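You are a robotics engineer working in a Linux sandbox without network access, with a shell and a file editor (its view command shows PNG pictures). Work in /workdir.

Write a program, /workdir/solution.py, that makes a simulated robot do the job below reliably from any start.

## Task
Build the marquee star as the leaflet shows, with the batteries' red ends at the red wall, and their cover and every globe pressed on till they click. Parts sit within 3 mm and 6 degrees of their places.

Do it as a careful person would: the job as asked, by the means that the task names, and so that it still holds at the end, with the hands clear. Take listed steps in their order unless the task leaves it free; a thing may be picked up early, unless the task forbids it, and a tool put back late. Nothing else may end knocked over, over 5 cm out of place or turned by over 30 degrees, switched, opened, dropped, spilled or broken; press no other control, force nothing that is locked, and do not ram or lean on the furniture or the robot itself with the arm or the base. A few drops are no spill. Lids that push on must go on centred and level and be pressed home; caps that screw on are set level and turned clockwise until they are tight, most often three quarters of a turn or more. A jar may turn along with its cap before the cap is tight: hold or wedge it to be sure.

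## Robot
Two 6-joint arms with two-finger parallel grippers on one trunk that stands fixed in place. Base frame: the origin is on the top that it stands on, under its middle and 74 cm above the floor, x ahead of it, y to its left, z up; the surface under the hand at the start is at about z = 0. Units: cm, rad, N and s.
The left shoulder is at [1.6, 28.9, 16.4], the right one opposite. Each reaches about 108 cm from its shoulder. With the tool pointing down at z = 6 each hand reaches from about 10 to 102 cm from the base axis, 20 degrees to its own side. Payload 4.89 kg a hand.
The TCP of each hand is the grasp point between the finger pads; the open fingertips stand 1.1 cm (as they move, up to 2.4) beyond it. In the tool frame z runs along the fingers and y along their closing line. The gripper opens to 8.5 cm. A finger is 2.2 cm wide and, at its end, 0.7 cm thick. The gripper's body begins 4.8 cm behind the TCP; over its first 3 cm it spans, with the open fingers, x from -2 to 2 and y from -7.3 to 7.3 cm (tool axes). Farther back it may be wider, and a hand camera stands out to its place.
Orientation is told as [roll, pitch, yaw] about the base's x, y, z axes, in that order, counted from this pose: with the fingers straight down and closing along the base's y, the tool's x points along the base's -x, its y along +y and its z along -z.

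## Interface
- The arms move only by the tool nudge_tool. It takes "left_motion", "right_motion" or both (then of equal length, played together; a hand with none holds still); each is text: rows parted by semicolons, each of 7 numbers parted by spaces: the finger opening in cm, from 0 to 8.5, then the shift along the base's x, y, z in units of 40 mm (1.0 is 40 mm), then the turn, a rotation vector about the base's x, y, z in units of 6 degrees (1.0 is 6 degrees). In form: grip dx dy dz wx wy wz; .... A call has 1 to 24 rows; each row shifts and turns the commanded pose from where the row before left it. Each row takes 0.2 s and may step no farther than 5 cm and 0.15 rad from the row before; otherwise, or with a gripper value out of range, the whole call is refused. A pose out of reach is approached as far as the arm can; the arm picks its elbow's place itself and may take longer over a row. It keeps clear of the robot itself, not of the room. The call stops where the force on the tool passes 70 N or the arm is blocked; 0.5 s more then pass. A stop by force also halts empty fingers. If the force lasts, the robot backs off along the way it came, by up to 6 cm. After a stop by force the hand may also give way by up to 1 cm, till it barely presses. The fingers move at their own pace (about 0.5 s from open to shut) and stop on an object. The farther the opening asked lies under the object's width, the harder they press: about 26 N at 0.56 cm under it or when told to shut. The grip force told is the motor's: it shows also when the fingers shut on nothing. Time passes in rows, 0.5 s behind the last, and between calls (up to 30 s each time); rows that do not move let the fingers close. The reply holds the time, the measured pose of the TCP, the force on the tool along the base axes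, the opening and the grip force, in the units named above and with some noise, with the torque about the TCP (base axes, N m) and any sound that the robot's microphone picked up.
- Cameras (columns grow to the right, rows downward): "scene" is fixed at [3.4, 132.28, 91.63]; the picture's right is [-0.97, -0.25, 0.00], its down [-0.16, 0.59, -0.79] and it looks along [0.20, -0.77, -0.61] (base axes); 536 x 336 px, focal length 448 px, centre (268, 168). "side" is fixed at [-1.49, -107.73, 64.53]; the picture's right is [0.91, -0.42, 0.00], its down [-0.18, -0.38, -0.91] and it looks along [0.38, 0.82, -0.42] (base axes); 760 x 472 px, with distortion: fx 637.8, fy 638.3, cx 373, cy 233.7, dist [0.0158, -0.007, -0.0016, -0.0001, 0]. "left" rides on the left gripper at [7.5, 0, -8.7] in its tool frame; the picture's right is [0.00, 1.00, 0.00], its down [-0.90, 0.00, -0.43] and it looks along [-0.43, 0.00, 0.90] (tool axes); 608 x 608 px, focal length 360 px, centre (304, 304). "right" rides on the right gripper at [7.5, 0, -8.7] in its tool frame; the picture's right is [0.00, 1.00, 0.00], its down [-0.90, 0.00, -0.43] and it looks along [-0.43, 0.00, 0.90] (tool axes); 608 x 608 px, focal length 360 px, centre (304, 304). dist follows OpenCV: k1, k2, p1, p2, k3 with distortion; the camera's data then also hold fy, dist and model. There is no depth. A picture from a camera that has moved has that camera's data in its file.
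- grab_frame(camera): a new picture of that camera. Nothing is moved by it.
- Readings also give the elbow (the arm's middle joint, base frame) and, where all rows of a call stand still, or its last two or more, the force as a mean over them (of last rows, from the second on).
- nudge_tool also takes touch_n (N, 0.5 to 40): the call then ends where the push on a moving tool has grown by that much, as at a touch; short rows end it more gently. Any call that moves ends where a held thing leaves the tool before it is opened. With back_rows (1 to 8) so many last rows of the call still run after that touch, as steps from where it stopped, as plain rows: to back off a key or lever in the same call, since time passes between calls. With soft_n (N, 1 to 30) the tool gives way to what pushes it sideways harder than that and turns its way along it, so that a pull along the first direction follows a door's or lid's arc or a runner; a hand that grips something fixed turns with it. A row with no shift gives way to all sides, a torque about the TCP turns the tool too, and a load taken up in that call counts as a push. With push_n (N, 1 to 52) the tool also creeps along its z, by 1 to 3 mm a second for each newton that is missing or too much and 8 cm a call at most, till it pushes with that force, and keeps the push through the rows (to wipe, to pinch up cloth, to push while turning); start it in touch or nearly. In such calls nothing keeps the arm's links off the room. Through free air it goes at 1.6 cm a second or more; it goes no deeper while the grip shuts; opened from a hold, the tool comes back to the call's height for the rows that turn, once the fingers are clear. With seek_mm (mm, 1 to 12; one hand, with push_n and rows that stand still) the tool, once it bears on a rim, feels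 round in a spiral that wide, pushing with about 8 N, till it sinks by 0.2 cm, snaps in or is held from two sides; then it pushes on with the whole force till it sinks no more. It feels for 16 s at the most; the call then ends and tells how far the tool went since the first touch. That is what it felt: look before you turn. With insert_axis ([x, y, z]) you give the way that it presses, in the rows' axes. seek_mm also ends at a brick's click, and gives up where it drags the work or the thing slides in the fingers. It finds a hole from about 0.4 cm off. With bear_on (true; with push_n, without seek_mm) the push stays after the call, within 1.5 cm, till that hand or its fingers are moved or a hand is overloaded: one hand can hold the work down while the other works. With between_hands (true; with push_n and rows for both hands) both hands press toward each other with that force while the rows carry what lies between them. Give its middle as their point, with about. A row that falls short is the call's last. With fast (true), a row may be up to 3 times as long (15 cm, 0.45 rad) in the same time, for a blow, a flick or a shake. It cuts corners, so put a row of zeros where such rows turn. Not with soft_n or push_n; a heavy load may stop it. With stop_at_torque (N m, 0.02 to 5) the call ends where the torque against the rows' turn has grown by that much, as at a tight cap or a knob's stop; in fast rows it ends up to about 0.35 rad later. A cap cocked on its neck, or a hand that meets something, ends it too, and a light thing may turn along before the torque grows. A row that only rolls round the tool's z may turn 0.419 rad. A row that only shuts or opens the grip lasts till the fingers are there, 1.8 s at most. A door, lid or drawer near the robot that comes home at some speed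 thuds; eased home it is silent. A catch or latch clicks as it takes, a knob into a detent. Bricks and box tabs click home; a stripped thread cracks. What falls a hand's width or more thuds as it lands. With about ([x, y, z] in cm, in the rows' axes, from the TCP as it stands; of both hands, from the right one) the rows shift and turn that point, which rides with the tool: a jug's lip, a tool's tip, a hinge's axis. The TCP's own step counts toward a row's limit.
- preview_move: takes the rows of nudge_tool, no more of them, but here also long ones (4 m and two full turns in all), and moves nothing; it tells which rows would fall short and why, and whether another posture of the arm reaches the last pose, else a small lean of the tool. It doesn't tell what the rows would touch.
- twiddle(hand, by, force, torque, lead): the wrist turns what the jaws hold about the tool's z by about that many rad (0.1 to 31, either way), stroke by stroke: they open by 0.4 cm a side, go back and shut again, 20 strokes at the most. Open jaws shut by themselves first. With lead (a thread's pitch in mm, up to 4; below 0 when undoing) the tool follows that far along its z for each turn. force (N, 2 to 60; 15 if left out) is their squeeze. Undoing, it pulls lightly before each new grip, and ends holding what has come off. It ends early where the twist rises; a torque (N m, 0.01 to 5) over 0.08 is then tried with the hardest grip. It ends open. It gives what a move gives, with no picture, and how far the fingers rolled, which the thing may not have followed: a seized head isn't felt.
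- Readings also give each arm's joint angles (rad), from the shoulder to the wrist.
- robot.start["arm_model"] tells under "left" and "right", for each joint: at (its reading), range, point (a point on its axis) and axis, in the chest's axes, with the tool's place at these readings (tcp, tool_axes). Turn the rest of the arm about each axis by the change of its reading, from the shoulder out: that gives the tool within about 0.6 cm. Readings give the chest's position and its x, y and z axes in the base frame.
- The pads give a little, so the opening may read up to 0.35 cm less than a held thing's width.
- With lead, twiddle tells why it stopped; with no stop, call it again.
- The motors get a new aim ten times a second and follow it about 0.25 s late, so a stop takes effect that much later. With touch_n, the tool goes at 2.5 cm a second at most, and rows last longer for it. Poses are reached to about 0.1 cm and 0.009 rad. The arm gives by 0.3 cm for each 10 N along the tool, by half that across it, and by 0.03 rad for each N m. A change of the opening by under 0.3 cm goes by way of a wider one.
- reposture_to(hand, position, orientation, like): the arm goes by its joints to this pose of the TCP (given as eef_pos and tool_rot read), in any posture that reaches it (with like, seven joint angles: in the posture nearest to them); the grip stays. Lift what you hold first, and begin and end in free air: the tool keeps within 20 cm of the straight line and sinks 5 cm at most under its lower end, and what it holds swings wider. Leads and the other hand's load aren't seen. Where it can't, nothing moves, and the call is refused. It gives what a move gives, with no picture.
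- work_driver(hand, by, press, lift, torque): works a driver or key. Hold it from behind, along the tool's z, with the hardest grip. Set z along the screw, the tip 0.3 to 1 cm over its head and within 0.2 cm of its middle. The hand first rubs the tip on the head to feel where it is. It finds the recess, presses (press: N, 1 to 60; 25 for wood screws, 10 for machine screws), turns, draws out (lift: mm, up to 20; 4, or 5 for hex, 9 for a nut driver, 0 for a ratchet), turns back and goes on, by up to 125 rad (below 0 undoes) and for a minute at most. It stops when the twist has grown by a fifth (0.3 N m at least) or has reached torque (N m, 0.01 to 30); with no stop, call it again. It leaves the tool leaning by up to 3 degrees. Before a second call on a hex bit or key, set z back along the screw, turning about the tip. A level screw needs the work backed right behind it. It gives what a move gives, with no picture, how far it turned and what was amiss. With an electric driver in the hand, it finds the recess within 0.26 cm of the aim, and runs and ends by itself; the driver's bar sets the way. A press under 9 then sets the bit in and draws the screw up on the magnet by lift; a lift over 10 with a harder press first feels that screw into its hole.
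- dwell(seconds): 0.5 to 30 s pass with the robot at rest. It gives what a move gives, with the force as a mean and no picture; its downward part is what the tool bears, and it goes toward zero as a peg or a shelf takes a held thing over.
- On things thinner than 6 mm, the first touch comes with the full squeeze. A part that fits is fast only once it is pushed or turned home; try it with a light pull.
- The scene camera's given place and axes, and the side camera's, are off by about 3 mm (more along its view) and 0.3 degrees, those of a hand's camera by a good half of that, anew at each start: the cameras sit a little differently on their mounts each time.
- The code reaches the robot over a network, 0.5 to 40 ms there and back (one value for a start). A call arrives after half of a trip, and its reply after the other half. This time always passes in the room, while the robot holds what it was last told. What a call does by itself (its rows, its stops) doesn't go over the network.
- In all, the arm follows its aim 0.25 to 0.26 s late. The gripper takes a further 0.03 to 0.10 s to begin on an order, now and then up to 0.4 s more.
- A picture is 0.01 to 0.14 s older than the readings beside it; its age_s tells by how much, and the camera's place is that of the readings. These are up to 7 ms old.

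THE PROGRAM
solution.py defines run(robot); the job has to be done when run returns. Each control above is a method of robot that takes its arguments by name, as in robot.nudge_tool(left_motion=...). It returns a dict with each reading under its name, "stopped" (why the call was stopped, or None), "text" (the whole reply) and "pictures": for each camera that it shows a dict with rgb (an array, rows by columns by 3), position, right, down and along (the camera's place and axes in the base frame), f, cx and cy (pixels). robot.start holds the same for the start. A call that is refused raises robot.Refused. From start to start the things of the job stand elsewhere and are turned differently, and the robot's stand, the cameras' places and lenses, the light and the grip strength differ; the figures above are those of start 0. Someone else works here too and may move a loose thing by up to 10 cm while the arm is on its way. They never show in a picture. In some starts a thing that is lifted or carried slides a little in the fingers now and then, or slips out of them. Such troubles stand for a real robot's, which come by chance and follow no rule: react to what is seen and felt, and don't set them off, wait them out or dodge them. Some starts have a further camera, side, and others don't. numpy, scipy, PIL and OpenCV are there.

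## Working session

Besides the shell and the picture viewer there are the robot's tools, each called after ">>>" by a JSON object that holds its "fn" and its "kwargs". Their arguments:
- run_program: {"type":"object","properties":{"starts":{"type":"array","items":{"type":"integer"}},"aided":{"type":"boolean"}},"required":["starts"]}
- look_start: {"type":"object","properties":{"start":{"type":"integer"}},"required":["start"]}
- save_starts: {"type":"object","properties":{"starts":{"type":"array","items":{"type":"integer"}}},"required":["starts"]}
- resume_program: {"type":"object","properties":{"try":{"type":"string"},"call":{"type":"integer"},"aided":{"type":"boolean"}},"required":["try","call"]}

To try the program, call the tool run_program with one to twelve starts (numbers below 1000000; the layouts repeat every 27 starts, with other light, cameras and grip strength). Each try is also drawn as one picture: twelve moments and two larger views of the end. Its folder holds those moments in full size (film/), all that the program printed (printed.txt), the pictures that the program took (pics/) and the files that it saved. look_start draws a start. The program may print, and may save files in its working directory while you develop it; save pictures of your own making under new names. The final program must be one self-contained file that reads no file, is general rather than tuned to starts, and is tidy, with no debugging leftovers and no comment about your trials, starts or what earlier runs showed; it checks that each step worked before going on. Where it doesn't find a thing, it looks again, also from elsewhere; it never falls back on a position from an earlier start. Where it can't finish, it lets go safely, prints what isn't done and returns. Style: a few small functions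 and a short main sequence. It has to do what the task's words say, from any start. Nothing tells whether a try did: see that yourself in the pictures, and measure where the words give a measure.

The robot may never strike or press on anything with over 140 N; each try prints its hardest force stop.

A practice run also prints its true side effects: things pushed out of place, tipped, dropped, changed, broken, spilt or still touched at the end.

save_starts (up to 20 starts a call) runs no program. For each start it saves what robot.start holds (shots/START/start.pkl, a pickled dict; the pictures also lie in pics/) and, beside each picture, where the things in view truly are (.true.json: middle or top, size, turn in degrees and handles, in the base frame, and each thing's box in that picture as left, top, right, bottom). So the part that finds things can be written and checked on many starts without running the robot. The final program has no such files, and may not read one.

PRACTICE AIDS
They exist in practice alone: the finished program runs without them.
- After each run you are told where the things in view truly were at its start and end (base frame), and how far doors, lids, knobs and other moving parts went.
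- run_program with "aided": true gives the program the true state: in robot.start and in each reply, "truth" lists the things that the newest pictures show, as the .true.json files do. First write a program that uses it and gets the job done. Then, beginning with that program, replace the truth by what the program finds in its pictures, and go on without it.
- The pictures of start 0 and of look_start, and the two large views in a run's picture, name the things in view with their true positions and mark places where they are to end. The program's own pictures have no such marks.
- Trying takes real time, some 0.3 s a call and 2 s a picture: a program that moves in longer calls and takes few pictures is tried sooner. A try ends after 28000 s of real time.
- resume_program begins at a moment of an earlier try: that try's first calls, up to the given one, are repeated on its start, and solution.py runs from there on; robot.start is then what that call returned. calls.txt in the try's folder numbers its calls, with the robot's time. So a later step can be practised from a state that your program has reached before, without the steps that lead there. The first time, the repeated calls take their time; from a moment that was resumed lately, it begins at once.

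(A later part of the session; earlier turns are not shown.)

```bash
cd /workdir && cat src/d_find.py
```

```text
# ---------------------------------------------------------------- finding

@dataclass
class Leaflet:
    """The leaflet's easel, and the room's wall behind it."""
    pose: np.ndarray  # the middle of its front edge on the table, and the direction in which it leans
    wall: float  # how far ahead of the robot the mat ends at the wall

    def own(self, points):
        return ((points[..., :2] - self.pose[:2]) @ turned(self.pose[3])[:2, :2]).T

    def covers(self, points):
        """Whether one of the points lies in or behind the easel."""
        x, y = self.own(points)
        return np.any((x > np.maximum(0, points[..., 2] / np.tan(SLOPE) - 3)) & (abs(y) < LEAFLET_SIZE[1] / 2 + 0.5))

    def pushed_off(self, point, margin):
        """The nearest point before or beside the easel that keeps this margin from it and from the wall."""
        x, y = self.own(np.minimum(point, [self.wall - margin, np.inf]))
        half = LEAFLET_SIZE[1] / 2 + margin
        if x > -margin and abs(y) < half:
            x, y = (-margin, y) if x + margin < half - abs(y) else (x, np.sign(y) * half)
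        return placed([x, y, 0], self.pose)[:2]

    def solid(self):
        depth, width, height = LEAFLET_SIZE
        back, side, up = np.mgrid[0:depth:1.0, -width / 2:width / 2 + 0.1:1.0, 0:height:1.0]
        inside = up <= back * np.tan(SLOPE)
        shell = np.stack([back, side, up], -1)[inside & ~ndimage.binary_erosion(inside)]
        wall = np.mgrid[1:2, -90:110:2, 0:34:2].reshape(3, -1).T + [self.wall, 0, 0]
        return np.r_[spheres(placed(shell, self.pose), 0.5), spheres(wall, 1)]


def find_leaflet(views):
    """The leaflet has a straight front edge with the mat beside both ends, and teal stars on the slope behind it."""
    mat = share_from_above(views, [MAT], 0)
    front = box_corners(8, LEAFLET_SIZE[1]) + [4, 0, 0]
    flanks = np.array([[x, side * (LEAFLET_SIZE[1] / 2 + y), 0] for x in (1, 2, 3) for y in (2, 3) for side in (-1, 1)])
    up, side = np.mgrid[1:10:0.5, -20:20:0.5].reshape(2, -1)
    for x, y, yaw in matches(np.float32(mat < 0.45), front, deg(np.arange(-40, 41, 2)), 2.5, 0.3):
        pose = np.array([x, y, 0, yaw, 0])
        on_mat = np.any([view.colour_at(placed(flanks, pose)) == MAT for view in views], axis=0).mean() > 0.7
        colours = np.array([view.colour_at(placed(np.c_[up / 2, side, up], pose)) for view in views])
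        colours = colours[colours != HIDDEN]
        if on_mat and colours.size and np.isin(colours, [GREY, TEAL]).mean() > 0.8 and (colours == TEAL).mean() > 0.015:
            ending = ndimage.gaussian_filter1d(mat.mean(1), 3, order=1) * (GRID[:, 0, 0] > x + LEAFLET_SIZE[0] - 3)
            return Leaflet(np.r_[placed([-0.5, 0, 0], pose), yaw, 0], GRID[ending.argmin(), 0, 0])
    raise Trouble('the leaflet is not in sight')


def stars(views, colour, z):
    """Rough poses of large stars of this colour, the best first."""
    found = matches(share_from_above(views, [colour], z), FACE, deg(np.arange(0, 72, 3)), 3, 0.45)
    return [np.array([x, y, z, yaw, 0]) for x, y, yaw in found]


def fit_rim(views, guess, reaches=(10, 5, 2), mount=()):
    return fit(views, rim_outline, at_height(guess, RIM), [0.5, 0.5, 0, 0.03, 0], reaches, BRIGHT, mount)


def red_wall_yaw(views, star):
    """Of the body's five turns, the one that has the red wall on its right; None if that is not in sight."""
    wall = np.array([[x, -2.8, z] for x in np.linspace(-2.2, 2.2, 12) for z in (1.8, 2.1, 2.39)])
    yaws = star[3] + np.arange(5) * 2 * PI / 5
    red = [sum(view.share(placed(wall, [*star[:2], 0, yaw, 0]), RED) for view in views) for yaw in yaws]
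    return yaws[np.argmax(red)] if max(red) > 0.5 * len(views) else None


def globe_pose(view, centre, colours, floor):
    """Tells by its neck and its height whether a globe stands or lies, and which way."""
    spots = np.vstack([circle(r, z, 10) for r in (0.25, 0.55) for z in (-1.3, -1.6, -1.9)])
    flanks = np.array([[0, side, z] for side in (-1.05, 1.05) for z in (-1.3, -1.6, -1.9)] + [[0, 0, -2.8]])

    def evidence(pose):
        neck = placed(spots, pose)
        shown = (2 * np.isin(view.colour_at(neck), colours) - 1)[view.apart(neck, centre) > BALL + 0.06].sum()
        return shown - (30 * view.share(placed(flanks, pose), *colours) + 5 if pose[4] else 0)

    yaws = deg(np.arange(0, 360, 4))
    scores = np.array([evidence(np.r_[centre, yaw, LYING]) for yaw in yaws])
    if scores.max() <= evidence(np.r_[centre, 0, 0]) + 50 * np.clip(centre[2] - floor - 1.65, -0.4, 0.4):
        return np.r_[centre, 0, 0]
    pose = np.r_[centre, bearing(np.exp((scores - scores.max()) / 5) @ heading(yaws)), LYING]
    return fit([view], globe_outline, pose, [0, 0, 0, 0.2, 0], (4, 2))[0]


def find_globes(view, raised):
    floor = 4 * raised
    pink = ndimage.binary_fill_holes(ndimage.binary_opening((view.colour == PINK) | view.glare, iterations=2))
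    for mask in (pink, view.colour == GREY):
        depth = cv2.distanceTransform(np.uint8(mask), cv2.DIST_L2, 5)
        peaks, count = ndimage.label((depth == ndimage.maximum_filter(depth, 9)) & (depth > 5))
        for row, column in ndimage.center_of_mass(depth, peaks, range(1, count + 1)):
            ray = view.ray(np.array([[column, row]]))[0]
            distance = view.f * BALL / (depth[round(row), round(column)] + 0.5)
            level = (floor + 2.2 - view.eye[2]) / min(ray[2], -1e-3)
            if not 0.7 < distance / level < 1.3 or level > 60:
                continue
            guess = np.r_[view.eye + ray * np.clip(distance, 0.7 * level, 1.05 * level), 0, 0]
            pose, quality = fit([view], ball_outline, guess, [3, 3, 3, 0, 0], (4, 2, 1.5))
            inside = pose[:3] + np.vstack([circle(r, 0, 16) for r in (0.5, 0.8, 1.1)]) @ view.axes
            around = pose[:3] + circle(1.7) @ view.axes
            name, colours = ('pink globe', [PINK, RED]) if view.share(inside, PINK) > 0.2 else ('white globe', [GREY])
            whole = view.share(inside, GREY, *colours) > 0.85 and view.share(around, HIDDEN) < 0.2
            if whole and quality > 0.65 and (pose[2] > 4.4) == raised:
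                yield Part(name, globe_pose(view, pose[:3], colours, floor), quality, raised)


def fit_battery(view, guess, spread):
    """Fits a battery, roughly by its colours and then by its edges. It counts only with its band at the right end."""
    level = spread * np.r_[1, 1, 0, 1, 0]
    rough, _ = fit([view.only(GREEN, RED)], hull_outline(BATTERY), guess, level, (14, 7, 3), BRIGHT)
    pose, quality = fit([view], battery_outline, rough, spread, (4, 2))
    body, band = (np.mgrid[a:b:0.1, -0.5:0.51:0.1, 0.5:0.6].reshape(3, -1).T for a, b in ((-2, 1), (1.6, 2.2)))
    return pose, quality * (min(view.share(placed(body, pose), GREEN), view.share(placed(band, pose), RED)) > 0.35)


def find_batteries(view, raised):
    labels, count = ndimage.label(ndimage.binary_closing(view.colour == GREEN))
    for label in np.flatnonzero(np.bincount(labels.flat)[1:] > 100) + 1:
        points = view.on_level(view.eye + view.ray(np.argwhere(labels == label)[:, ::-1]), 2.2 if raised else 0.725)
        middle, way = points.mean(0), np.linalg.eigh(np.cov(points.T))[1][:, 2]
        ends = [view.share(middle + np.linspace(1.6, 3.0, 8)[:, None] * sign * way, RED) for sign in (1, -1)]
        way = way * np.sign(ends[0] - ends[1])
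        if max(ends) > 0.2 and 0.7 < np.std(points @ way) < 1.8:
            guess = np.r_[middle + 0.5 * way, bearing(way), 0]
            pose, quality = fit_battery(view, guess, [1, 1, raised, 0.2, 0.15 * raised])
            if quality > 0.5:
                yield Part('battery', np.r_[pose[:4], 0], quality, raised)


def find_covers(view, raised):
    """A cover that lies flat on the table. For any other, one picture is too little."""
    grey = share_from_above([view.dim(1.3)], [GREY], 0.3)
    for x, y, yaw in [] if raised else matches(grey, COVER[4:], deg(np.arange(0, 180, 10)), 0.8, 0.5)[:3]:
        fits = [fit([view], hull_outline(COVER), [x, y, 0.3, yaw + turn, 0], [1, 1, 0.5, 0.2, 0], (8, 4, 2))
                for turn in (0, PI / 2)]
        pose, quality = max(fits, key=lambda result: result[1])
        plate = placed(along_edges(0.8 * COVER[4:], 0.3)[0], pose)
        if view.share(plate, HIDDEN) < 0.25 and view.share(plate, GREEN, RED) < 0.1 and quality > 0.87:
            yield Part('cover', pose, quality)


def darkness(views, points):
    """For groups of points in space, the share of the views in which each is dark grey. Near views count more."""
    dark, total = 0, 1 / 60 ** 2
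    for view in views:
        colour, weight = view.colour_at(points), np.linalg.norm(points[:, :1] - view.eye, axis=2) ** -2
        dark, total = dark + weight * (colour == GREY), total + weight * (colour != HIDDEN)
    return dark / total


def dark_plates(views, points):
    """Poses, the best first, that make the cover's plate dark and its margin light. It searches from these points."""
    def rings(*scales):
        return np.vstack([along_edges(scale * COVER[4:], 1.0)[0] for scale in scales]) - [0, 0, 0.12]

    def merits(guesses):
        axes = Rotation.from_quat(guesses[:, 3:]).inv().as_matrix()
        plate, margin = (darkness(views, own @ axes + guesses[:, None, :3]).mean(1)
                         for own in (rings(0.25, 0.55, 0.8, 0.94), rings(1.08, 1.25)))
        return plate ** 2 - 0.8 * margin

    views, random = [view.dim(limit) for view in views for limit in (0.65, 0.95)], np.random.default_rng(0)
    chance = darkness(views, points).ravel() ** 8 + 1e-9
    guesses = np.c_[random.choice(points.reshape(-1, 3), 12000, p=chance / chance.sum()),
                    Rotation.random(12000, random).as_quat()]
    for spread in np.geomspace(0.6, 0.08, 16):
        guesses = guesses[np.argsort(-merits(guesses))[:int(8 + 600 * spread ** 2)]]
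        steps = random.normal(0, spread, (len(guesses), 24, 7)) * np.repeat([1, 0.2], [3, 4])
        steps[:, 0] = 0
        best = merits((guesses[:, None] + steps).reshape(-1, 7)).reshape(-1, 24).argmax(1)
        guesses += steps[np.arange(len(guesses)), best]
    return np.c_[guesses[:, :3], Rotation.from_quat(guesses[:, 3:]).as_euler('ZYX')]


def find_tumbled_cover(views, places):
    """A cover that lies near one of these places, any way up; it comes with the nearest view of it."""
    cells = GRID[::2, ::2][np.min([gap(GRID[::2, ::2], place) for place in places], 0) < 15]
    points = np.stack([np.c_[cells, np.full(len(cells), z)] for z in np.arange(0.3, 6, 0.5)], 1)
    fits = []
    for guess, turn, flip in itertools.product(dark_plates(views, points), (0, PI / 2), (0, PI)):
        near = sorted(views, key=lambda view: np.linalg.norm(view.eye - guess[:3]))
        near = [view for view in near if view.share(placed(COVER, guess), HIDDEN) < 0.5][:4]
        if len(near) > 1:
            guess = composed([0, 0, -0.25 * flip / PI, turn, 0, flip], guess)
            pose, quality = fit(near, tab_outline, guess, [0.5] * 3 + [0.2] * 3, (6, 3, 2))
            tab = along_edges(placed(TAB, pose), 0.1)
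            proof = sum((view.edges(*tab, 1, None)[2] > 2.5).mean() - 0.2 for view in near if view.faces(pose))
            fits.append((quality + 0.7 * proof / len(near), quality, pose, near[0]))
    _, quality, pose, view = max(fits, key=lambda result: result[0], default=[0] * 4)
    if quality > 0.5:
        flat = pose[2] < 0.6 and turned(*pose[3:])[2, 2] > 0.98
        yield Part('cover', np.r_[pose[:4], 0] if flat else pose, quality, not flat), view


def find_faces(view, raised):
    for guess in stars([view], TEAL, 4.4 if raised else 0.4)[:1]:
        spread = [1, 1, 0.5, 0.1, 0.1 * raised, 0.1 * raised]
        pose, quality = fit([view], face_outline, np.r_[guess, 0], spread, (10, 5, 2), TEALNESS)
        if quality > 0.7:
            yield Part('face', np.r_[pose[:4], 0], quality, raised)


# Each gives the parts that one picture shows: those on the table, or those that lie raised on something else
FINDERS = {'battery': find_batteries, 'cover': find_covers, 'face': find_faces,
           'white globe': find_globes, 'pink globe': find_globes}
```

```bash
cd /workdir && cat src/e_bench.py
```

```text
# ---------------------------------------------------------------- the table

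class Bench:
    """The two arms, and what is known of the things on the table."""

    def __init__(self, robot):
        self.left, self.right = Arm(robot, 'left'), Arm(robot, 'right')
        self.leaflet = self.star = self.free = None
        self.loose, self.done, self.surveys = [], [], 0
        self.strayed = []  # parts, at the places where they went missing
        self.sightings = []  # pictures of raised parts, each with the place that it suggests

    def park(self, arm):
        place = arm.station(*PARKING[arm.side], z=CARRY_HEIGHT + 2 if arm.hold else SURVEY_HEIGHT)
        if gap(arm.aim, place) > 2 or np.hypot(*arm.aim[4:]) > 0.05:
            arm.travel(place, self.leaflet)

    def make_way(self, arm):
        self.park(self.left if arm is self.right else self.right)

    def travel(self, arm, goal):
        self.make_way(arm)
        arm.travel(goal, self.leaflet)

    def reaches(self, arm, goal, *beyond):
        """Whether the arm can go there, with its wrist clear of the leaflet, the wall and all that is on the table."""
        housings = np.vstack([arm.housings(pose) for pose in (goal, *beyond)])
        room = KDTree(self.leaflet.solid()[:, :3]).query(housings)[0].min() if self.leaflet else np.inf
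        if min(room - 1, housings[:, 2].min() - 7) < HOUSING:
            return False
        self.make_way(arm)
        return arm.reaches([*arm.route(goal, self.leaflet), *beyond])

    def look_from(self, arm, poses):
        arm.withdraw()
        arm.grip = 0 if arm.hold else 8.5
        views = []
        for pose in poses:
            if self.reaches(arm, pose):
                self.travel(arm, pose)
                views.append(arm.look())
        if not views:
            raise Trouble(f'the {arm.side} hand has no place to look from')
        return views

    def survey(self, busy):
        """Finds everything anew, each time from somewhat other places, and after trouble also where it arose."""
        shift = np.array([4, -3, 25, 0]) * ((self.surveys + 1) % 3 - 1)
        places = {arm: [arm.station(*place + shift) for place in STATIONS[arm.side]] for arm in (self.left, self.right)}
        places[busy] += [busy.station(*busy.aim[:2], turn) for turn in (-90, 90) if self.surveys]
        self.surveys += 1
        views = [view for arm in places for view in self.look_from(arm, places[arm])]
        self.leaflet = find_leaflet(views)
        views += self.sight_star(self.right, self.rough_star(views), views)
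        self.loose, self.sightings, self.free = [], [], np.zeros(GRID.shape[:2], np.uint8)
        self.note(views)

    def rough_star(self, views):
        """The body, bare or with the face on it. Once found, it can only be at or near its last place."""
        for pose in stars(views, GREY, RIM) + stars(views, TEAL, 4):
            if not self.leaflet.covers(pose) and (self.star is None or gap(pose, self.star) < 13):
                return pose
        if self.star is None:
            raise Trouble('the body is not in sight')
        return self.star

    def look_around(self, arm, place):
        x, y = self.leaflet.pushed_off(place[:2], 11)
        return self.look_from(arm, [arm.station(x, y, turn, z=z) for turn, z in ((-100, 20), (0, 14), (110, 17))])

    def sight_star(self, arm, around, others=()):
        """Looks at the body from three sides. The first time, that also shows how the camera sits on its mount."""
        views = self.look_around(arm, around)
        both = views + [view for view in others if view.camera is arm.camera]
        mount = [] if arm.camera.calibrated else [0.17] * 3 + [0.003] * 3
        star, quality = fit_rim(both if mount else views, self.rough_star(both), (14, 8, 4, 2, 2), mount)
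        yaw = None if self.done else red_wall_yaw(views, star)  # fitted parts hide the wall and show red themselves
        if quality > 0.6 and (yaw is not None or self.star is not None):
            star[3] = self.star[3] + wrap(star[3] - self.star[3], 2 * PI / 5) if yaw is None else yaw
            self.star, arm.camera.calibrated = at_height(star, 0), True
        elif mount:
            arm.camera.mount = np.zeros(6)
            raise Trouble('the body is not clear to see')
        return views

    def place_of(self, step):
        return np.r_[placed(step.pose[:3], self.star), self.star[3] + step.pose[3], 0]

    def is_on_body(self, part):
        return cv2.pointPolygonTest(np.float32(placed(RIM_OUTSIDE, self.star)[:, :2]), part.pose[:2], False) > 0

    def failures_at(self, pose):
        """How often a grip with the fingers at this place and in this line has failed in the present step."""
        return sum(gap(pose, old.pose) < 1.5 and abs(wrap(pose[3] - old.pose[3], PI)) < 0.3 for old in self.strayed)

    def is_loose(self, part, view):
        """Whether a sighting can be a loose part, and no print on the leaflet or piece of the star."""
        seats = [self.place_of(step)[:3] for step in self.done if KINDS[step.name] is KINDS[part.name]]
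        fitted = any(view.apart(part.pose[None, :3], seat) < 0.9 for seat in seats)
        printed = self.leaflet.covers(np.linspace(part.pose[:3], view.eye, 30))
        fallen = any(gap(part.pose, lost.pose) < 15 for lost in self.strayed)
        plausible = part.raised if self.is_on_body(part) else fallen or not part.raised
        return plausible and -0.7 < part.pose[2] < 8 and not fitted and not printed

    def find_height(self, part, view):
        """Moves a raised part along its line of sight to where other pictures' lines of sight cross it."""
        line = view.on_level(part.pose[None, :3], np.arange(KINDS[part.name].rest, 7, 0.1)[:, None])
        votes = sum(np.exp(-(other.apart(line, place) / 0.4) ** 2) for other, place in self.sightings)
        part.pose[:3] = line[np.argmax(votes - 0.02 * abs(line[:, 2] - part.pose[2]))]

    def note(self, views):
        """Enters the bare mat and the loose parts that these pictures show, and gives those parts back."""
        finders = [*{(FINDERS[step.name], False) for step in STEPS if step not in self.done},
                   *{(FINDERS[part.name], True) for part in self.strayed}]
        found = [(part, view) for finder, raised in finders for view in views for part in finder(view, raised)]
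        self.sightings += [(view, part.pose[:3].copy()) for part, view in found if part.raised]
        for part, view in found:
            if part.raised:
                self.find_height(part, view)
        found.sort(key=lambda seen: seen[0].quality / np.linalg.norm(seen[0].pose[:3] - seen[1].eye) - seen[0].raised)
        if len(views) > 1 and self.strayed and self.strayed[0].name == 'cover':
            found += find_tumbled_cover(views, [lost.pose for lost in self.strayed])
        found = [part for part, view in found if self.is_loose(part, view)]
        for part in found:
            self.loose = [old for old in self.loose if gap(old.pose, part.pose) > 1.2 + (old.name == part.name) * 0.4]
            self.loose.append(part)
        for view in views:
            self.free |= ndimage.binary_opening(view.from_above(0) == MAT, iterations=2)
        for solid in self.solids():
            hull = cv2.convexHull(np.int32((solid[:, :2] - GRID[0, 0])[:, ::-1] / CELL))
            cv2.polylines(cv2.fillConvexPoly(self.free, hull, 1), [hull], True, 1, int(3 / CELL))
        return found

    def solids(self, without=None):
        """The body and the parts, each as spheres."""
        things = [(BODY, self.star), *[(KINDS[step.name].solid, self.place_of(step)) for step in self.done],
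                  *[(KINDS[part.name].solid, part.pose) for part in self.loose if part is not without]]
        return [np.c_[placed(solid[:, :3], pose), solid[:, 3]] for solid, pose in things]

    def obstacles(self, around, without=None):
        """All that stands near a place, as spheres. Whatever else covers the mat is taken to be as high as the rack."""
        cells = GRID[::2, ::2][self.free[::2, ::2] == 0]
        cells = cells[(gap(cells, around) < 9) & (around[2] < 1.7)]
        tall = np.vstack([self.leaflet.solid(), *self.solids(without)])
        return np.vstack([tall[gap(tall, around) < 30], np.c_[cells, np.tile([1.1, 0], (len(cells), 1))]])

    def free_spots(self, arm, radius):
        """Places on the hand's side of the table where a part can be put down and gripped again, the best first."""
        spots = GRID[::4, ::4].reshape(-1, 2)
        room = ndimage.distance_transform_edt(self.free)[::4, ::4].ravel() * CELL + 1.5
        room = np.minimum(room, KDTree(np.vstack([self.leaflet.solid(), *self.solids()])[:, :2]).query(spots)[0])
        merit = np.minimum(room - radius, 7) - 0.08 * gap(spots, arm.aim)
        handy = (abs(gap(spots, arm.base) - 48) < 14) & (spots[:, 0] > 15) & (room > radius + 1)
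        for _ in range(5):
            if handy.any():
                spot = spots[np.argmax(np.where(handy, merit, -np.inf))]
                handy &= gap(spots, spot) > 10
                yield spot


# ---------------------------------------------------------------- planning

def hand_blocks(opening):
    """Blocks that hold the hand, in the tool's frame: from x, to x, half the width in y, front end in z."""
    half, tip = opening / 2, max(fingertip(opening), fingertip(opening - 1))
    return np.array([[-1.1, 1.1, half + 0.8, tip], [-1.4, 1.4, half + 1.6, tip - 1.5], [-2, 2, half + 3.3, tip - 3.75],
                     [-2, 2, 7.3, -4], [-6, 3.75, 4, -7.3], [3, 9.5, 2, -7], [-5, 5, 5, -14]])


def clearance(pose, opening, obstacles):
    """How near the hand comes to the spheres on its way along the fingers to this pose."""
    start, end, half, front = hand_blocks(opening).T[..., None]
    x, y, z = ((obstacles[:, :3] - pose[:3]) @ tool_axes(pose)).T
    between = (opening / 2 - 0.3) * (front > -3)
    beyond = np.array([np.maximum(start - x, x - end), np.maximum(between - abs(y), abs(y) - half), z - front])
    distance = np.linalg.norm(np.maximum(beyond, 0), axis=0) + np.minimum(beyond.max(0), 0)
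    return (distance - obstacles[:, 3]).min(initial=9)


def lowest(pose, opening):
    """The height of the hand's lowest corner."""
    (start, end, half, front), (x, y, z) = hand_blocks(opening).T, tool_axes(pose)[2]
    return pose[2] + min(np.minimum(start * x, end * x) - half * abs(y) + front * z)


@dataclass
class Option:
    """A pose that the hand could take, with the opening that it needs there."""
    cost: float
    pose: np.ndarray
    opening: float
    obstacles: np.ndarray
    hold: Hold = None
    part: Part = None


def choose(bench, arm, options, purpose):
    """The option within reach that is best by its own cost, its clearance and the wrist's twist."""
    ranked = []
    for option in options:
        pose = arm.wound(option.pose)
        room = clearance(pose, option.opening, option.obstacles) if arm.at_ease(pose) else -1
        if room >= 0:
            cost = option.cost + 14 * max(0, 0.6 - room) ** 2 + 0.1 * abs(arm.twist(pose))
            ranked.append(replace(option, cost=cost, pose=pose))
    for option in sorted(ranked, key=lambda option: option.cost)[:250]:
        if bench.reaches(arm, backed(option.pose, 8), option.pose):
            return option
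    raise Trouble(f'there is no way to {purpose}')


def seat_poses(bench, hold, step):
    place, turns = bench.place_of(step), KINDS[step.name].turns
    return [hold.hand_pose(place[:3], place[3] + 2 * PI * k / turns) for k in range(turns)]


def reaching(point, yaw, pitch, width, room):
    """The hand's pose that has the point well between the pads, and their corners just clear of what is under it."""
    aside = 0.9 * np.sin(pitch)
    depth = min(0.9, (room - 0.2 - (1.1 - abs(aside)) * abs(np.sin(pitch))) / np.cos(pitch))
    return np.r_[placed([-aside, 0, fingertip(width) - depth], np.r_[point, yaw, pitch]), yaw, pitch, 0]


def grasps(bench, arm, part, step):
    """The ways to grip a part. Unless the hand is upright and in line with it, it must be put down and regripped."""
    kind, lying = KINDS[part.name], part.pose[4] > 0
    obstacles = bench.obstacles(part.pose, part) - [0, 0, 0, 0.2 * part.raised]
    count = max(kind.turns, 4)
    pitches = deg([0, 15, -15, 27, -27, 36, -36, 45, -45])
    for index, pitch, along in itertools.product(range(count), pitches, {0, kind.slack, -kind.slack}):
        turn = 2 * PI * index / count
        crosswise = bool((count == 4 or lying) and abs(np.sin(turn)) > 0.6)
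        if crosswise and along:
            continue
        point = placed([along, 0, -0.35 if lying and crosswise else kind.grip], part.pose)
        pose = reaching(point, part.pose[3] - turn, pitch, kind.widths[crosswise], kind.room)
        offset = (part.pose[:3] - pose[:3]) @ tool_axes(pose)
        hold = Hold(part.name, kind.widths[crosswise], offset, turn, (pitch, 0), kind.rest)
        if not (lying or crosswise or pitch or along or part.raised and kind.clicks):
            hold.ready = any(arm.at_ease(seat) for seat in seat_poses(bench, hold, step))
        cost = 2.5 * (not hold.ready) + 0.8 * crosswise + 0.4 * abs(along) + abs(pitch)
        cost += 0.02 * gap(pose, arm.aim) + 3 * (1 - part.quality) + 1.5 * bench.failures_at(pose)
        cost += -10 if bench.is_on_body(part) else 3 * part.raised  # on the body it lies in the way of the others
        if lying:
            righted = pitch - LYING * np.cos(turn)
            if index % (count // 2) == 0 and abs(righted) < deg(47):
                hold.lean, cost = (righted, 0), cost + 1.5 * abs(righted) - 1
            else:
                hold.rest, cost = BALL, cost + 3
        yield Option(cost, pose, hold.width + 1.2, obstacles, hold, part)
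        yield Option(cost + 0.7, pose, hold.width + 0.6, obstacles, hold, part)


def cover_grips():
    """Poses of the hand in the cover's frame, with their widths: on the tab, across the plate, or pinching its edge."""
    kind = KINDS['cover']
    for quarter, pitch in itertools.product(range(4), deg(np.arange(-180, 180, 12))):
        yaw, tab, plate = quarter * PI / 2, kind.widths[quarter % 2], 2 * COVER[0, 1 - quarter % 2]
        if abs(pitch) < deg(40):
            yield reaching([0, 0, kind.grip], yaw, pitch, tab, kind.room), tab
        for along in (0, -1.2, 1.2, np.copysign(2.2, pitch)):
            pose = np.r_[along * heading(yaw), -0.12, yaw, pitch, 0]
            yield backed(pose, fingertip(plate) - 0.65 + abs(np.sin(pitch))), plate
    for point in along_edges(box_corners(4.7, 4.0, [-0.12]), 0.8)[0]:
        for turn, roll in itertools.product(deg([0, -20, 20, -40, 40]), (PI / 2, -PI / 2)):
            yield backed(np.r_[point, bearing(point) + turn + roll, 0, roll], FINGERTIP - 0.4), 0.25


def righting_hold(own, width):
    """The hold of the cover in such a grip, and its cost. If the hand can lean far enough, it is put down tab up."""
    axes = turned(*own[3:])
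    normal = axes[2] if slant(axes[2]) < deg(133) else -axes[2]
    up = turned(bearing(normal), min(slant(normal), max(deg(45), slant(normal) - deg(76))))[:, 2]
    lean, rest = (-np.arcsin(up[0]), np.arctan2(up[1], up[2])), -min(np.r_[COVER, TAB] @ axes @ up)
    hold = Hold('cover', width, -own[:3] @ tool_axes(own), 0, lean, rest)
    fall = max(0, 0.1 - lowest(hold.hand_pose(np.array([0, 0, rest]), 0), width + 1))
    hold.rest += fall
    return hold, fall + slant(axes @ up) ** 2 / 2


def tumbled_grasps(bench, part):
    """The ways to grip a cover that lies any way up. As a last resort, the fingers feel their way past the body."""
    obstacles, floor = bench.obstacles(part.pose, part), 0.5 if bench.is_on_body(part) else 0.05
    for own, width in cover_grips():
        pose = composed(own, part.pose)
        lean = slant(turned(*pose[3:])[:, 2])
        if lean < deg(52) and lowest(pose, width + 1) > floor:
            hold, cost = righting_hold(own, width)
            cost += lean + 1.5 * bench.failures_at(pose) + 0.3 * (width not in KINDS['cover'].widths)
            for extra, play, brushing in ((0, 1.2, 0.2), (0.7, 0.6, 0.2), (8, 0.6, 0.7)):
                yield Option(cost + extra, pose, width + play, obstacles - [0, 0, 0, brushing], hold, part)
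```

```bash
cd /workdir && cat src/f_steps.py; cat dev/h_cover.py; cat dev/t_tum2.py; cat dev/dbg.py
```

```text
# ---------------------------------------------------------------- working

def pick(bench, arm, step):
    """Goes to a part for this step, makes sure of its place from close by, and lifts it."""
    def near(views):
        return [part for part in bench.note(views) if part.name == step.name and gap(part.pose, best.part.pose) < 6]

    seen = []
    for _ in range(6):
        parts = [part for part in bench.loose if part.name == step.name]
        options = [option for part in parts
                   for option in (tumbled_grasps(bench, part) if part.tumbled else grasps(bench, arm, part, step))]
        best = choose(bench, arm, options, f'grip a {step.name}')
        arm.grip = best.opening
        bench.travel(arm, backed(best.pose, 7 + KINDS[step.name].radius))
        bench.loose.remove(best.part)
        if best.part in seen:
            return grip(arm, best.pose, best.hold)
        seen = [] if best.part.tumbled else near([arm.look()])
        if not seen:
            bench.strayed.append(best.part)
            seen = near(bench.look_around(arm, best.part.pose))
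    raise Trouble(f'no {step.name} is clear to see')


def take_hold(arm, hold):
    opening = arm.grip
    arm.set_grip(0)
    if not hold.least_width - 0.5 < arm.opening < hold.width + 0.35:
        arm.set_grip(opening)
        raise Trouble(f'the fingers missed the {hold.name}')
    arm.hold = hold


def grip(arm, pose, hold):
    """Goes down, grips and lifts. Fingertips that touch are first raised, as the fingers stretch when they shut."""
    end = backed(pose, -KINDS[hold.name].dip)
    if not (arm.move(backed(pose, 1.2), step=1, rest=2, touch_n=6) and arm.move(end, step=0.15, touch_n=3)):
        arm.move(at_height(arm.aim, arm.pos[2] + 0.07 + fingertip(hold.width) - fingertip(arm.opening)))
        if arm.pos[2] > pose[2] + 1.6:
            raise Trouble(f'something is in the way to the {hold.name}')
    take_hold(arm, hold)
    arm.withdraw()


def release(arm, pose):
    """Lets go of the held part where it touches down, at about this pose."""
    if arm.move(at_height(pose, pose[2] + 1.2), step=1, touch_n=6):
        for touch in (2, 3):
            if arm.pos[2] > pose[2] + 0.5:
                arm.move(at_height(pose, pose[2] - 0.8), step=0.1, touch_n=touch)
    arm.let_go()
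    arm.withdraw()


def put_down(bench, arm):
    """Stands the held part on a free spot, turned so that it is easy to grip again."""
    hold, options = arm.hold, []
    for rank, spot in enumerate(bench.free_spots(arm, KINDS[hold.name].radius)):
        origin = np.r_[spot, hold.rest]
        obstacles = bench.obstacles(origin)
        for yaw in deg(np.arange(0, 360, 24)):
            part = Part(hold.name, np.r_[origin, yaw, LYING * (hold.rest == BALL)])
            cost = 0.5 * rank + 0.05 * abs(np.linalg.norm(arm.wrist(part.pose)) - 50)
            options.append(Option(cost, hold.hand_pose(origin, yaw), hold.width + 1, obstacles, hold, part))
    best = choose(bench, arm, options, f'put the {hold.name} down')
    bench.travel(arm, backed(best.pose, 8))
    release(arm, best.pose)
    bench.loose.append(best.part)


def fetch(bench, arm, step):
    """Ends with a part for this step in a grip in which it can be fitted."""
    for _ in range(4):
        pick(bench, arm, step)
        if arm.hold.ready:
            return
        put_down(bench, arm)
    raise Trouble(f'the {step.name} can only be gripped askew')


def fit_held(view, name, guess):
    if name == 'battery':
        return fit_battery(view, guess, [0.3, 0.3, 0.05, 0.01, 0.01])
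    if name == 'cover':
        return fit([view], hull_outline(COVER), guess, [0.3, 0.3, 0.1, 0.02, 0.02], (8, 4, 2))
    if name == 'face':
        return fit([view], face_outline, guess, [0.5, 0.5, 0.2, 0.05, 0.03], (16, 8, 4, 2), TEALNESS)
    pose, quality = fit([view], globe_outline, np.r_[guess, 0], [0.2, 0.2, 0.15, 0, 0.04, 0.04], (8, 4, 2))
    return np.r_[placed([0, 0, -NECK_END], pose) + [0, 0, NECK_END], pose[3:5]], quality


def measure_hold(view, arm):
    """Corrects arm.hold by what the picture shows between the fingers. The farther a slide, the more proof it needs."""
    hold, yaw = arm.hold, bearing(arm.axes[:, 1]) - PI / 2
    expected, fits = arm.pos + arm.axes @ hold.offset, []
    for down, along in itertools.product((0, 0.35, 0.7), (0, -0.35, 0.35, -0.7, 0.7)):
        pose, quality = fit_held(view, hold.name, np.r_[expected + arm.axes @ [along, 0, down], yaw + hold.turn, 0])
        fits.append((quality - 0.15 * np.linalg.norm(pose[:3] - expected), pose))
        if fits[-1][0] > 0.87:
            break
    merit, pose = max(fits, key=lambda result: result[0])
    if merit < 0.53:
        raise Trouble(f'the {hold.name} sits badly in the fingers')
    hold.offset, hold.turn = (pose[:3] - arm.pos) @ arm.axes, pose[3] - yaw
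    if hold.name == 'face':
        view.hide(view.pixel(placed(FACE, pose)))


def lower(arm, seat, kind):
    """Lowers the held part in small steps till it is firmly home or stuck; tells whether it has entered its place."""
    for _ in range(36):
        inside = arm.clicked or arm.pos[2] < seat[2] + kind.entry
        limit = TOUCH if not inside else HARD if kind.clicks and not arm.clicked else FIRM
        if arm.push > limit or arm.pos[2] < seat[2] - 0.6:
            break
        if not inside:
            arm.trim()
        arm.send([at_height(arm.aim if inside else seat, arm.aim[2] - 0.12)] * 3)
    return inside


def press(arm, seat, kind):
    """Brings the held part down on its seat, and tells whether it is home."""
    arm.clicked, above = False, at_height(seat, seat[2] + kind.entry + 1.1)
    if not arm.move(above, step=1, rest=2, touch_n=6):
        raise Trouble(f'something is in the way of the {arm.hold.name}')
    for attempt in range(3):
        inside = lower(arm, seat, kind)
        if not inside and attempt == 2:
            arm.send([arm.aim] * 5, push_n=2 * TOUCH, seek_mm=2)
            inside = lower(arm, seat, kind)
        if inside:
            return arm.clicked if kind.clicks else arm.push > TOUCH
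        arm.move(above, step=1, rest=2)
    return False


def finish(bench, arm, step):
    """Takes the open hand off a fitted part. The step is done unless the part springs out meanwhile."""
    arm.withdraw()
    if KINDS[step.name].clicks and not arm.clicked:
        raise Trouble(f'the {step.name} sprang out')
    bench.done.append(step)


def insert(bench, arm, step):
    """Lines the held part up with its place, both seen in one picture, and fits it."""
    def seat():
        options = [Option(0, pose, arm.opening + 1, bench.leaflet.solid()) for pose in seat_poses(bench, hold, step)]
        return choose(bench, arm, options, f'bring the {step.name} to its place').pose

    hold, kind = arm.hold, KINDS[step.name]
    for _ in range(4):
        above = at_height(seat(), CARRY_HEIGHT)
        for height in sorted({hold.carry, CARRY_HEIGHT}):
            bench.travel(arm, at_height(above, height))
        view = arm.look()
        measure_hold(view, arm)
        star, quality = fit_rim([view], bench.star)
        if quality < 0.5:
            bench.sight_star(bench.right, bench.star)
            continue
        bench.star = at_height(star, 0)
        if press(arm, seat(), kind):
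            arm.let_go()
            if arm.clicked or not kind.clicks:
                return finish(bench, arm, step)
            take_hold(arm, hold)
    raise Trouble(f'the {step.name} does not go home')


def carry_out(bench, step):
    """Does one step of the leaflet. After a failed attempt it frees the hand and looks at everything again."""
    arm = bench.left if step.name == 'face' else bench.right
    bench.strayed = []
    for attempt in range(8):
        try:
            if arm.hold:
                put_down(bench, arm)
            if attempt or not bench.surveys:
                bench.survey(arm)
            if not arm.camera.calibrated:
                bench.sight_star(arm, bench.star)
            fetch(bench, arm, step)
            return insert(bench, arm, step)
        except Trouble as trouble:
            print(f'Fitting a {step.name}: {trouble}.')
            bench.strayed.append(Part(step.name, arm.measured()))


def stand_clear(bench):
    for arm in (bench.right, bench.left):
        with contextlib.suppress(Trouble):
            if arm.hold:
                put_down(bench, arm)
        with contextlib.suppress(Trouble):
            if arm.hold:
                release(arm, at_height(arm.aim, 2.5))
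            bench.park(arm)


def run(robot):
    bench = Bench(robot)
    for step in STEPS:
        carry_out(bench, step)
        if step not in bench.done:
            break
    stand_clear(bench)
    missing = [step.name for step in STEPS if step not in bench.done]
    print('Not fitted: ' + ', '.join(missing) + '.' if missing else 'The star is built.')

# ---- harness: drop the cover over the body again and again
import random as _r
def _tc(): return '; '.join('%s y%s t%s' % (t['centre'], t['yaw'], t['tilt']) for t in _S['truth'] if 'cover' in t['name'])
_ftc = find_tumbled_cover
def find_tumbled_cover(views, places):
    r = list(_ftc(views, places))
    _log('  tumbled', len(views), [(_d(p.pose).round(1), 'tilt %.0f' % np.degrees(slant(turned(*p.pose[3:])[:, 2])), 'q%.2f' % p.quality) for p, v in r], 'TRUE', _tc())
    _pk.dump(([(cv2.imencode('.png', np.uint8(v.rgb))[1], v.given, v.f, v.middle, v.camera.mount, v.camera.mat, v.brightness) for v in views], places, _S['truth']), open('tum_%04d.pkl' % _S['n'], 'wb'))
    return r
def _test(robot):
    rng = _r.Random(float(sum(robot.start['pictures']['scene']['position'])))
    bench = Bench(robot)
    for s in STEPS[:2]: carry_out(bench, s)
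    arm, step = bench.right, STEPS[2]
    bench.strayed = []
    for cycle in range(CYCLES + 1):
        for attempt in range(3):
            try:
                if arm.hold: put_down(bench, arm)
                if attempt: bench.survey(arm)
                elif cycle:
                    bench.loose = [p for p in bench.loose if p.name != 'cover']; bench.note(bench.sight_star(arm, bench.star))
                fetch(bench, arm, step); break
            except Trouble as t:
                print('  ', t); bench.strayed.append(Part('cover', arm.measured()))
        else:
            print('FAILED cycle', cycle, _tc()); return
        print('ok', cycle, end='; ')
        if cycle == CYCLES: break
        way = heading(rng.uniform(0.9, 2.3)); at = bench.star[:2] - way * rng.uniform(2.5, 8)
        v = rng.uniform(1.5, 3.5); pose = arm.station(*(at - 3 * v * way), rng.uniform(-90, 90), z=8.6); _log('CYCLE', cycle + 1, at - bench.star[:2])
        try:
            bench.travel(arm, pose)
            ps = [pose + np.r_[way * k * v, 0, 0, 0, 0] for k in range(1, 5)]
            rows = [r.split() for r in arm.rows(ps)['right_motion'].split(';')]
            for r in rows[2:]: r[0] = '2.2'
            arm.read(robot.nudge_tool(right_motion='; '.join(' '.join(r) for r in rows))); arm.aim, arm.aim_axes, arm.hold, arm.grip = ps[-1], tool_axes(ps[-1]), None, 2.2
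        except Trouble as t: print('  ', t)
        bench.strayed = [Part('cover', arm.measured())]
    try: insert(bench, arm, step)
    except Trouble as t: print(t)
_run = _test
CYCLES = 6
exec(open('/workdir/dev/rv.py').read())
import pickle, time
def _d(p): return np.r_[p[:3], np.degrees(p[3:])]
def load(f):
    vs, places, truth = pickle.load(open(f, 'rb')); V = []
    for png, given, foc, mid, mount, mat, br in vs:
        c = Camera(); c.mount, c.mat, c.brightness = mount, mat, br
        V.append(View(dict(rgb=cv2.imdecode(png, 1), f=foc, cx=mid[0] + .5, cy=mid[1] + .5, position=given[0], right=given[1][0], down=given[1][1], along=given[1][2]), c, 8.5))
    return V, places, [t for t in truth if 'cover' in t['name']], truth
def crop(v, c, pose=None, r=110, sc=1.5):
    im = np.uint8(np.clip(v.rgb[..., ::-1] * 1.4, 0, 255)).copy()
    if pose is not None:
        for pts in (COVER[4:], TAB): cv2.polylines(im, [np.int32(v.pixel(placed(pts, pose)))], True, (0, 255, 255), 1)
    x, y = v.pixel(np.array(c, float)); return cv2.resize(cv2.getRectSubPix(im, (2 * r, 2 * r), (float(x), float(y))), None, fx=sc, fy=sc)
if __name__ == '__main__' and len(sys.argv) > 1:
    rows = []
    for f in sys.argv[1:]:
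        V, places, t, _ = load(f); t0 = time.time(); r = list(find_tumbled_cover(V, places)); t = t[0] if t else dict(centre=[0,0,0], tilt=0)
        s = 'NONE'
        if r:
            p = r[0][0]; e = np.linalg.norm(placed([0, 0, .275], p.pose) - t['centre']); dt = np.degrees(slant(turned(*p.pose[3:])[:, 2])) - t['tilt']
            s = 'err %.2f tilt %+.0f q%.2f %s' % (e, dt, p.quality, 'BAD' * int(e > .35 or abs(dt) > 6))
        print(f[5:], len(V), t['centre'], t['tilt'], s, '%.1fs' % (time.time() - t0))
        rows.append(np.hstack([crop(v, t['centre'], r[0][0].pose if r else None) for v in V[-3:]]))
    if len(rows) < 7: cv2.imwrite('/workdir/v/a.png', np.vstack(rows))


# ---- development trace
import time as _t, traceback as _tb, pickle as _pk
np.set_printoptions(suppress=True, precision=2, linewidth=200)
_F = open('trace.txt', 'w'); _S = dict(n=0, pic=0, t=0, truth=[], t0=_t.time())
def _log(*a): print('%4d %4.0f' % (_S['n'], _S['t']), *a, file=_F, flush=True)
class _Robot:
    def __init__(s, r): s.r = r; s.start = r.start; s.Refused = r.Refused
    def __getattr__(s, k):
        def call(**kw):
            _S['n'] += 1; out = getattr(s.r, k)(**kw); _S['t'] = out.get('t', _S['t'])
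            if k == 'grab_frame':
                _S['pic'] += 1; _S['lastpic'] = out['pictures'][kw['camera']]; _S['truth'] = out.get('truth', [])
            if k == 'preview_move' and 'every row' not in out['text']: _S.setdefault('why', []).append(out['text'].split('(row')[-1][:45])
            if k == 'nudge_tool':
                for l in out['text'].split('\n'):
                    if not re.match(r'(t:|left_|right_|chest |heard|stopped in|(left|right) joints allow)', l) and l not in _S.setdefault('said', set()): _S['said'].add(l); _log('   SAID', l[:150])
                side = 'left' if 'left_motion' in kw else 'right'
                heard = [l for l in out['text'].split('\n') if 'heard' in l or 'seek' in l or 'spiral' in l]
                o = {a: b for a, b in kw.items() if 'motion' not in a}
                if _S.get('low') is not None and not o and not out['stopped']: _S['low'].append('%+.2f,%+.2f,%+.1f z%.2f/%.0f%s' % (*(np.array(out[side + '_eef_pos']) - _S['seat'][:3])[:2], np.degrees(wrap(out[side + '_tool_rot'][2] - _S['seat'][3])), out[side + '_eef_pos'][2] - _S['seat'][2], out[side + '_contact_force'][2], ' '.join(heard)[6:]))
                elif o or out['stopped'] or heard or 'out of reach' in out['text']:
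                    _log('   nudge', side[0], o, np.array(out[side + '_eef_pos']), 'F', np.array(out[side + '_contact_force']).round(1), 'op', out[side + '_opening'], str(out['stopped'] or '')[:70] + (' SHORT ' + out['text'].split('out of reach')[1][:90] if 'out of reach' in out['text'] else ''), ' '.join(heard)[:160])
            return out
        return call
def _wrap(name, after=None, before=None):
    f = globals()[name]
    def g(*a, **k):
        if before: before(*a, **k)
        r = f(*a, **k)
        if after: after(r, *a, **k)
        return r
    globals()[name] = g
def _d(p): return np.r_[p[:3], np.degrees(p[3:])]
_wrap('carry_out', before=lambda b, s: _log('STEP', STEPS.index(s), s.name, 'real %.0f' % (_t.time() - _S['t0'])))
_wrap('choose', lambda r, b, a, o, p: _log('  choose', p, 'cost %.2f' % r.cost, _d(r.pose), 'clear %.2f' % clearance(r.pose, r.opening, r.obstacles), *((_d(r.part.pose), 'q%.2f' % r.part.quality, 'ready' if r.hold.ready else 'RELAY lean %s w%.2f rest %.1f' % (np.degrees(r.hold.lean).round(), r.hold.width, r.hold.rest)) if r.part else ())) if 'bring' not in p else None)
_wrap('fit_rim', lambda r, v, g, *a: _log('  rim', len(v), _d(r[0]), 'moved', _d(r[0] - g)[[0, 1, 3]], 'q%.2f' % r[1], *([v[0].camera.mount * [1, 1, 1, 57, 57, 57]] if len(a) > 1 else [])))
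_H = []
_wrap('fit_held', lambda r, *a: _H.append(r))
def _mh(v, a): _H.clear(); _S['old'] = (a.hold.offset.copy(), a.hold.turn); a.hold.name in ('battery', 'cover', 'face') and _pk.dump((a.pos, a.axes, a.opening, a.hold.name, a.hold.offset, a.hold.turn, a.camera.mount, a.camera.mat, _S['lastpic']), open('held_%03d.pkl' % _S['n'], 'wb'))
_wrap('measure_hold', lambda r, v, a: _log('  held', a.hold.offset, 'change', a.hold.offset - _S['old'][0], 'turn %.2f' % np.degrees(a.hold.turn - _S['old'][1]), 'q%.2f/%d' % (max(h[1] for h in _H), len(_H)), 'pitch %.1f' % np.degrees(max(_H, key=lambda h: h[1])[0][4])), _mh)
_wrap('press', lambda r, a, s, k: _log('  pressed', r, 'off', a.pos - s[:3], 'yaw %.2f' % np.degrees(wrap(bearing(a.axes[:, 1]) - PI / 2 - s[3]))), lambda a, s, k: _log('  seat', _d(s)))
def _lb(a, s, k): _S['low'] = []; _S['seat'] = s
def _la(r, a, s, k): _log('  lower', r, ' | '.join(_S['low'])); _S['low'] = None
_wrap('lower', _la, _lb)
_sg = Arm.set_grip
def _setgrip(s, o): _sg(s, o); o or _log('   shut', s.opening, s.pos)
Arm.set_grip = _setgrip
_sv = Bench.survey
def _survey(s, b):
    _sv(s, b); _log('  leaflet', _d(s.leaflet.pose), 'wall', s.leaflet.wall, 'star', _d(s.star), 'real %.0f' % (_t.time() - _S['t0']))
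    _log('  loose', '; '.join('%s %s %.2f' % (p.name[:5], _d(p.pose).round(1), p.quality) for p in sorted(s.loose, key=lambda p: p.name)))
    cv2.imwrite('free_%d.png' % s.surveys, np.uint8(s.free[::-1, ::-1]) * 255)
Bench.survey = _survey
_ti = Trouble.__init__
def _tr(s, *a): _log('TROUBLE', *a, *(_S.get('why', [])[-2:] if 'no way' in a[0] else ())); _ti(s, *a)
Trouble.__init__ = _tr
_run = run
def run(robot):
    try: _run(_Robot(robot))
    except Exception: _log(_tb.format_exc()); raise
    _log('END pics', _S['pic'], 'real %.0f' % (_t.time() - _S['t0']))
```

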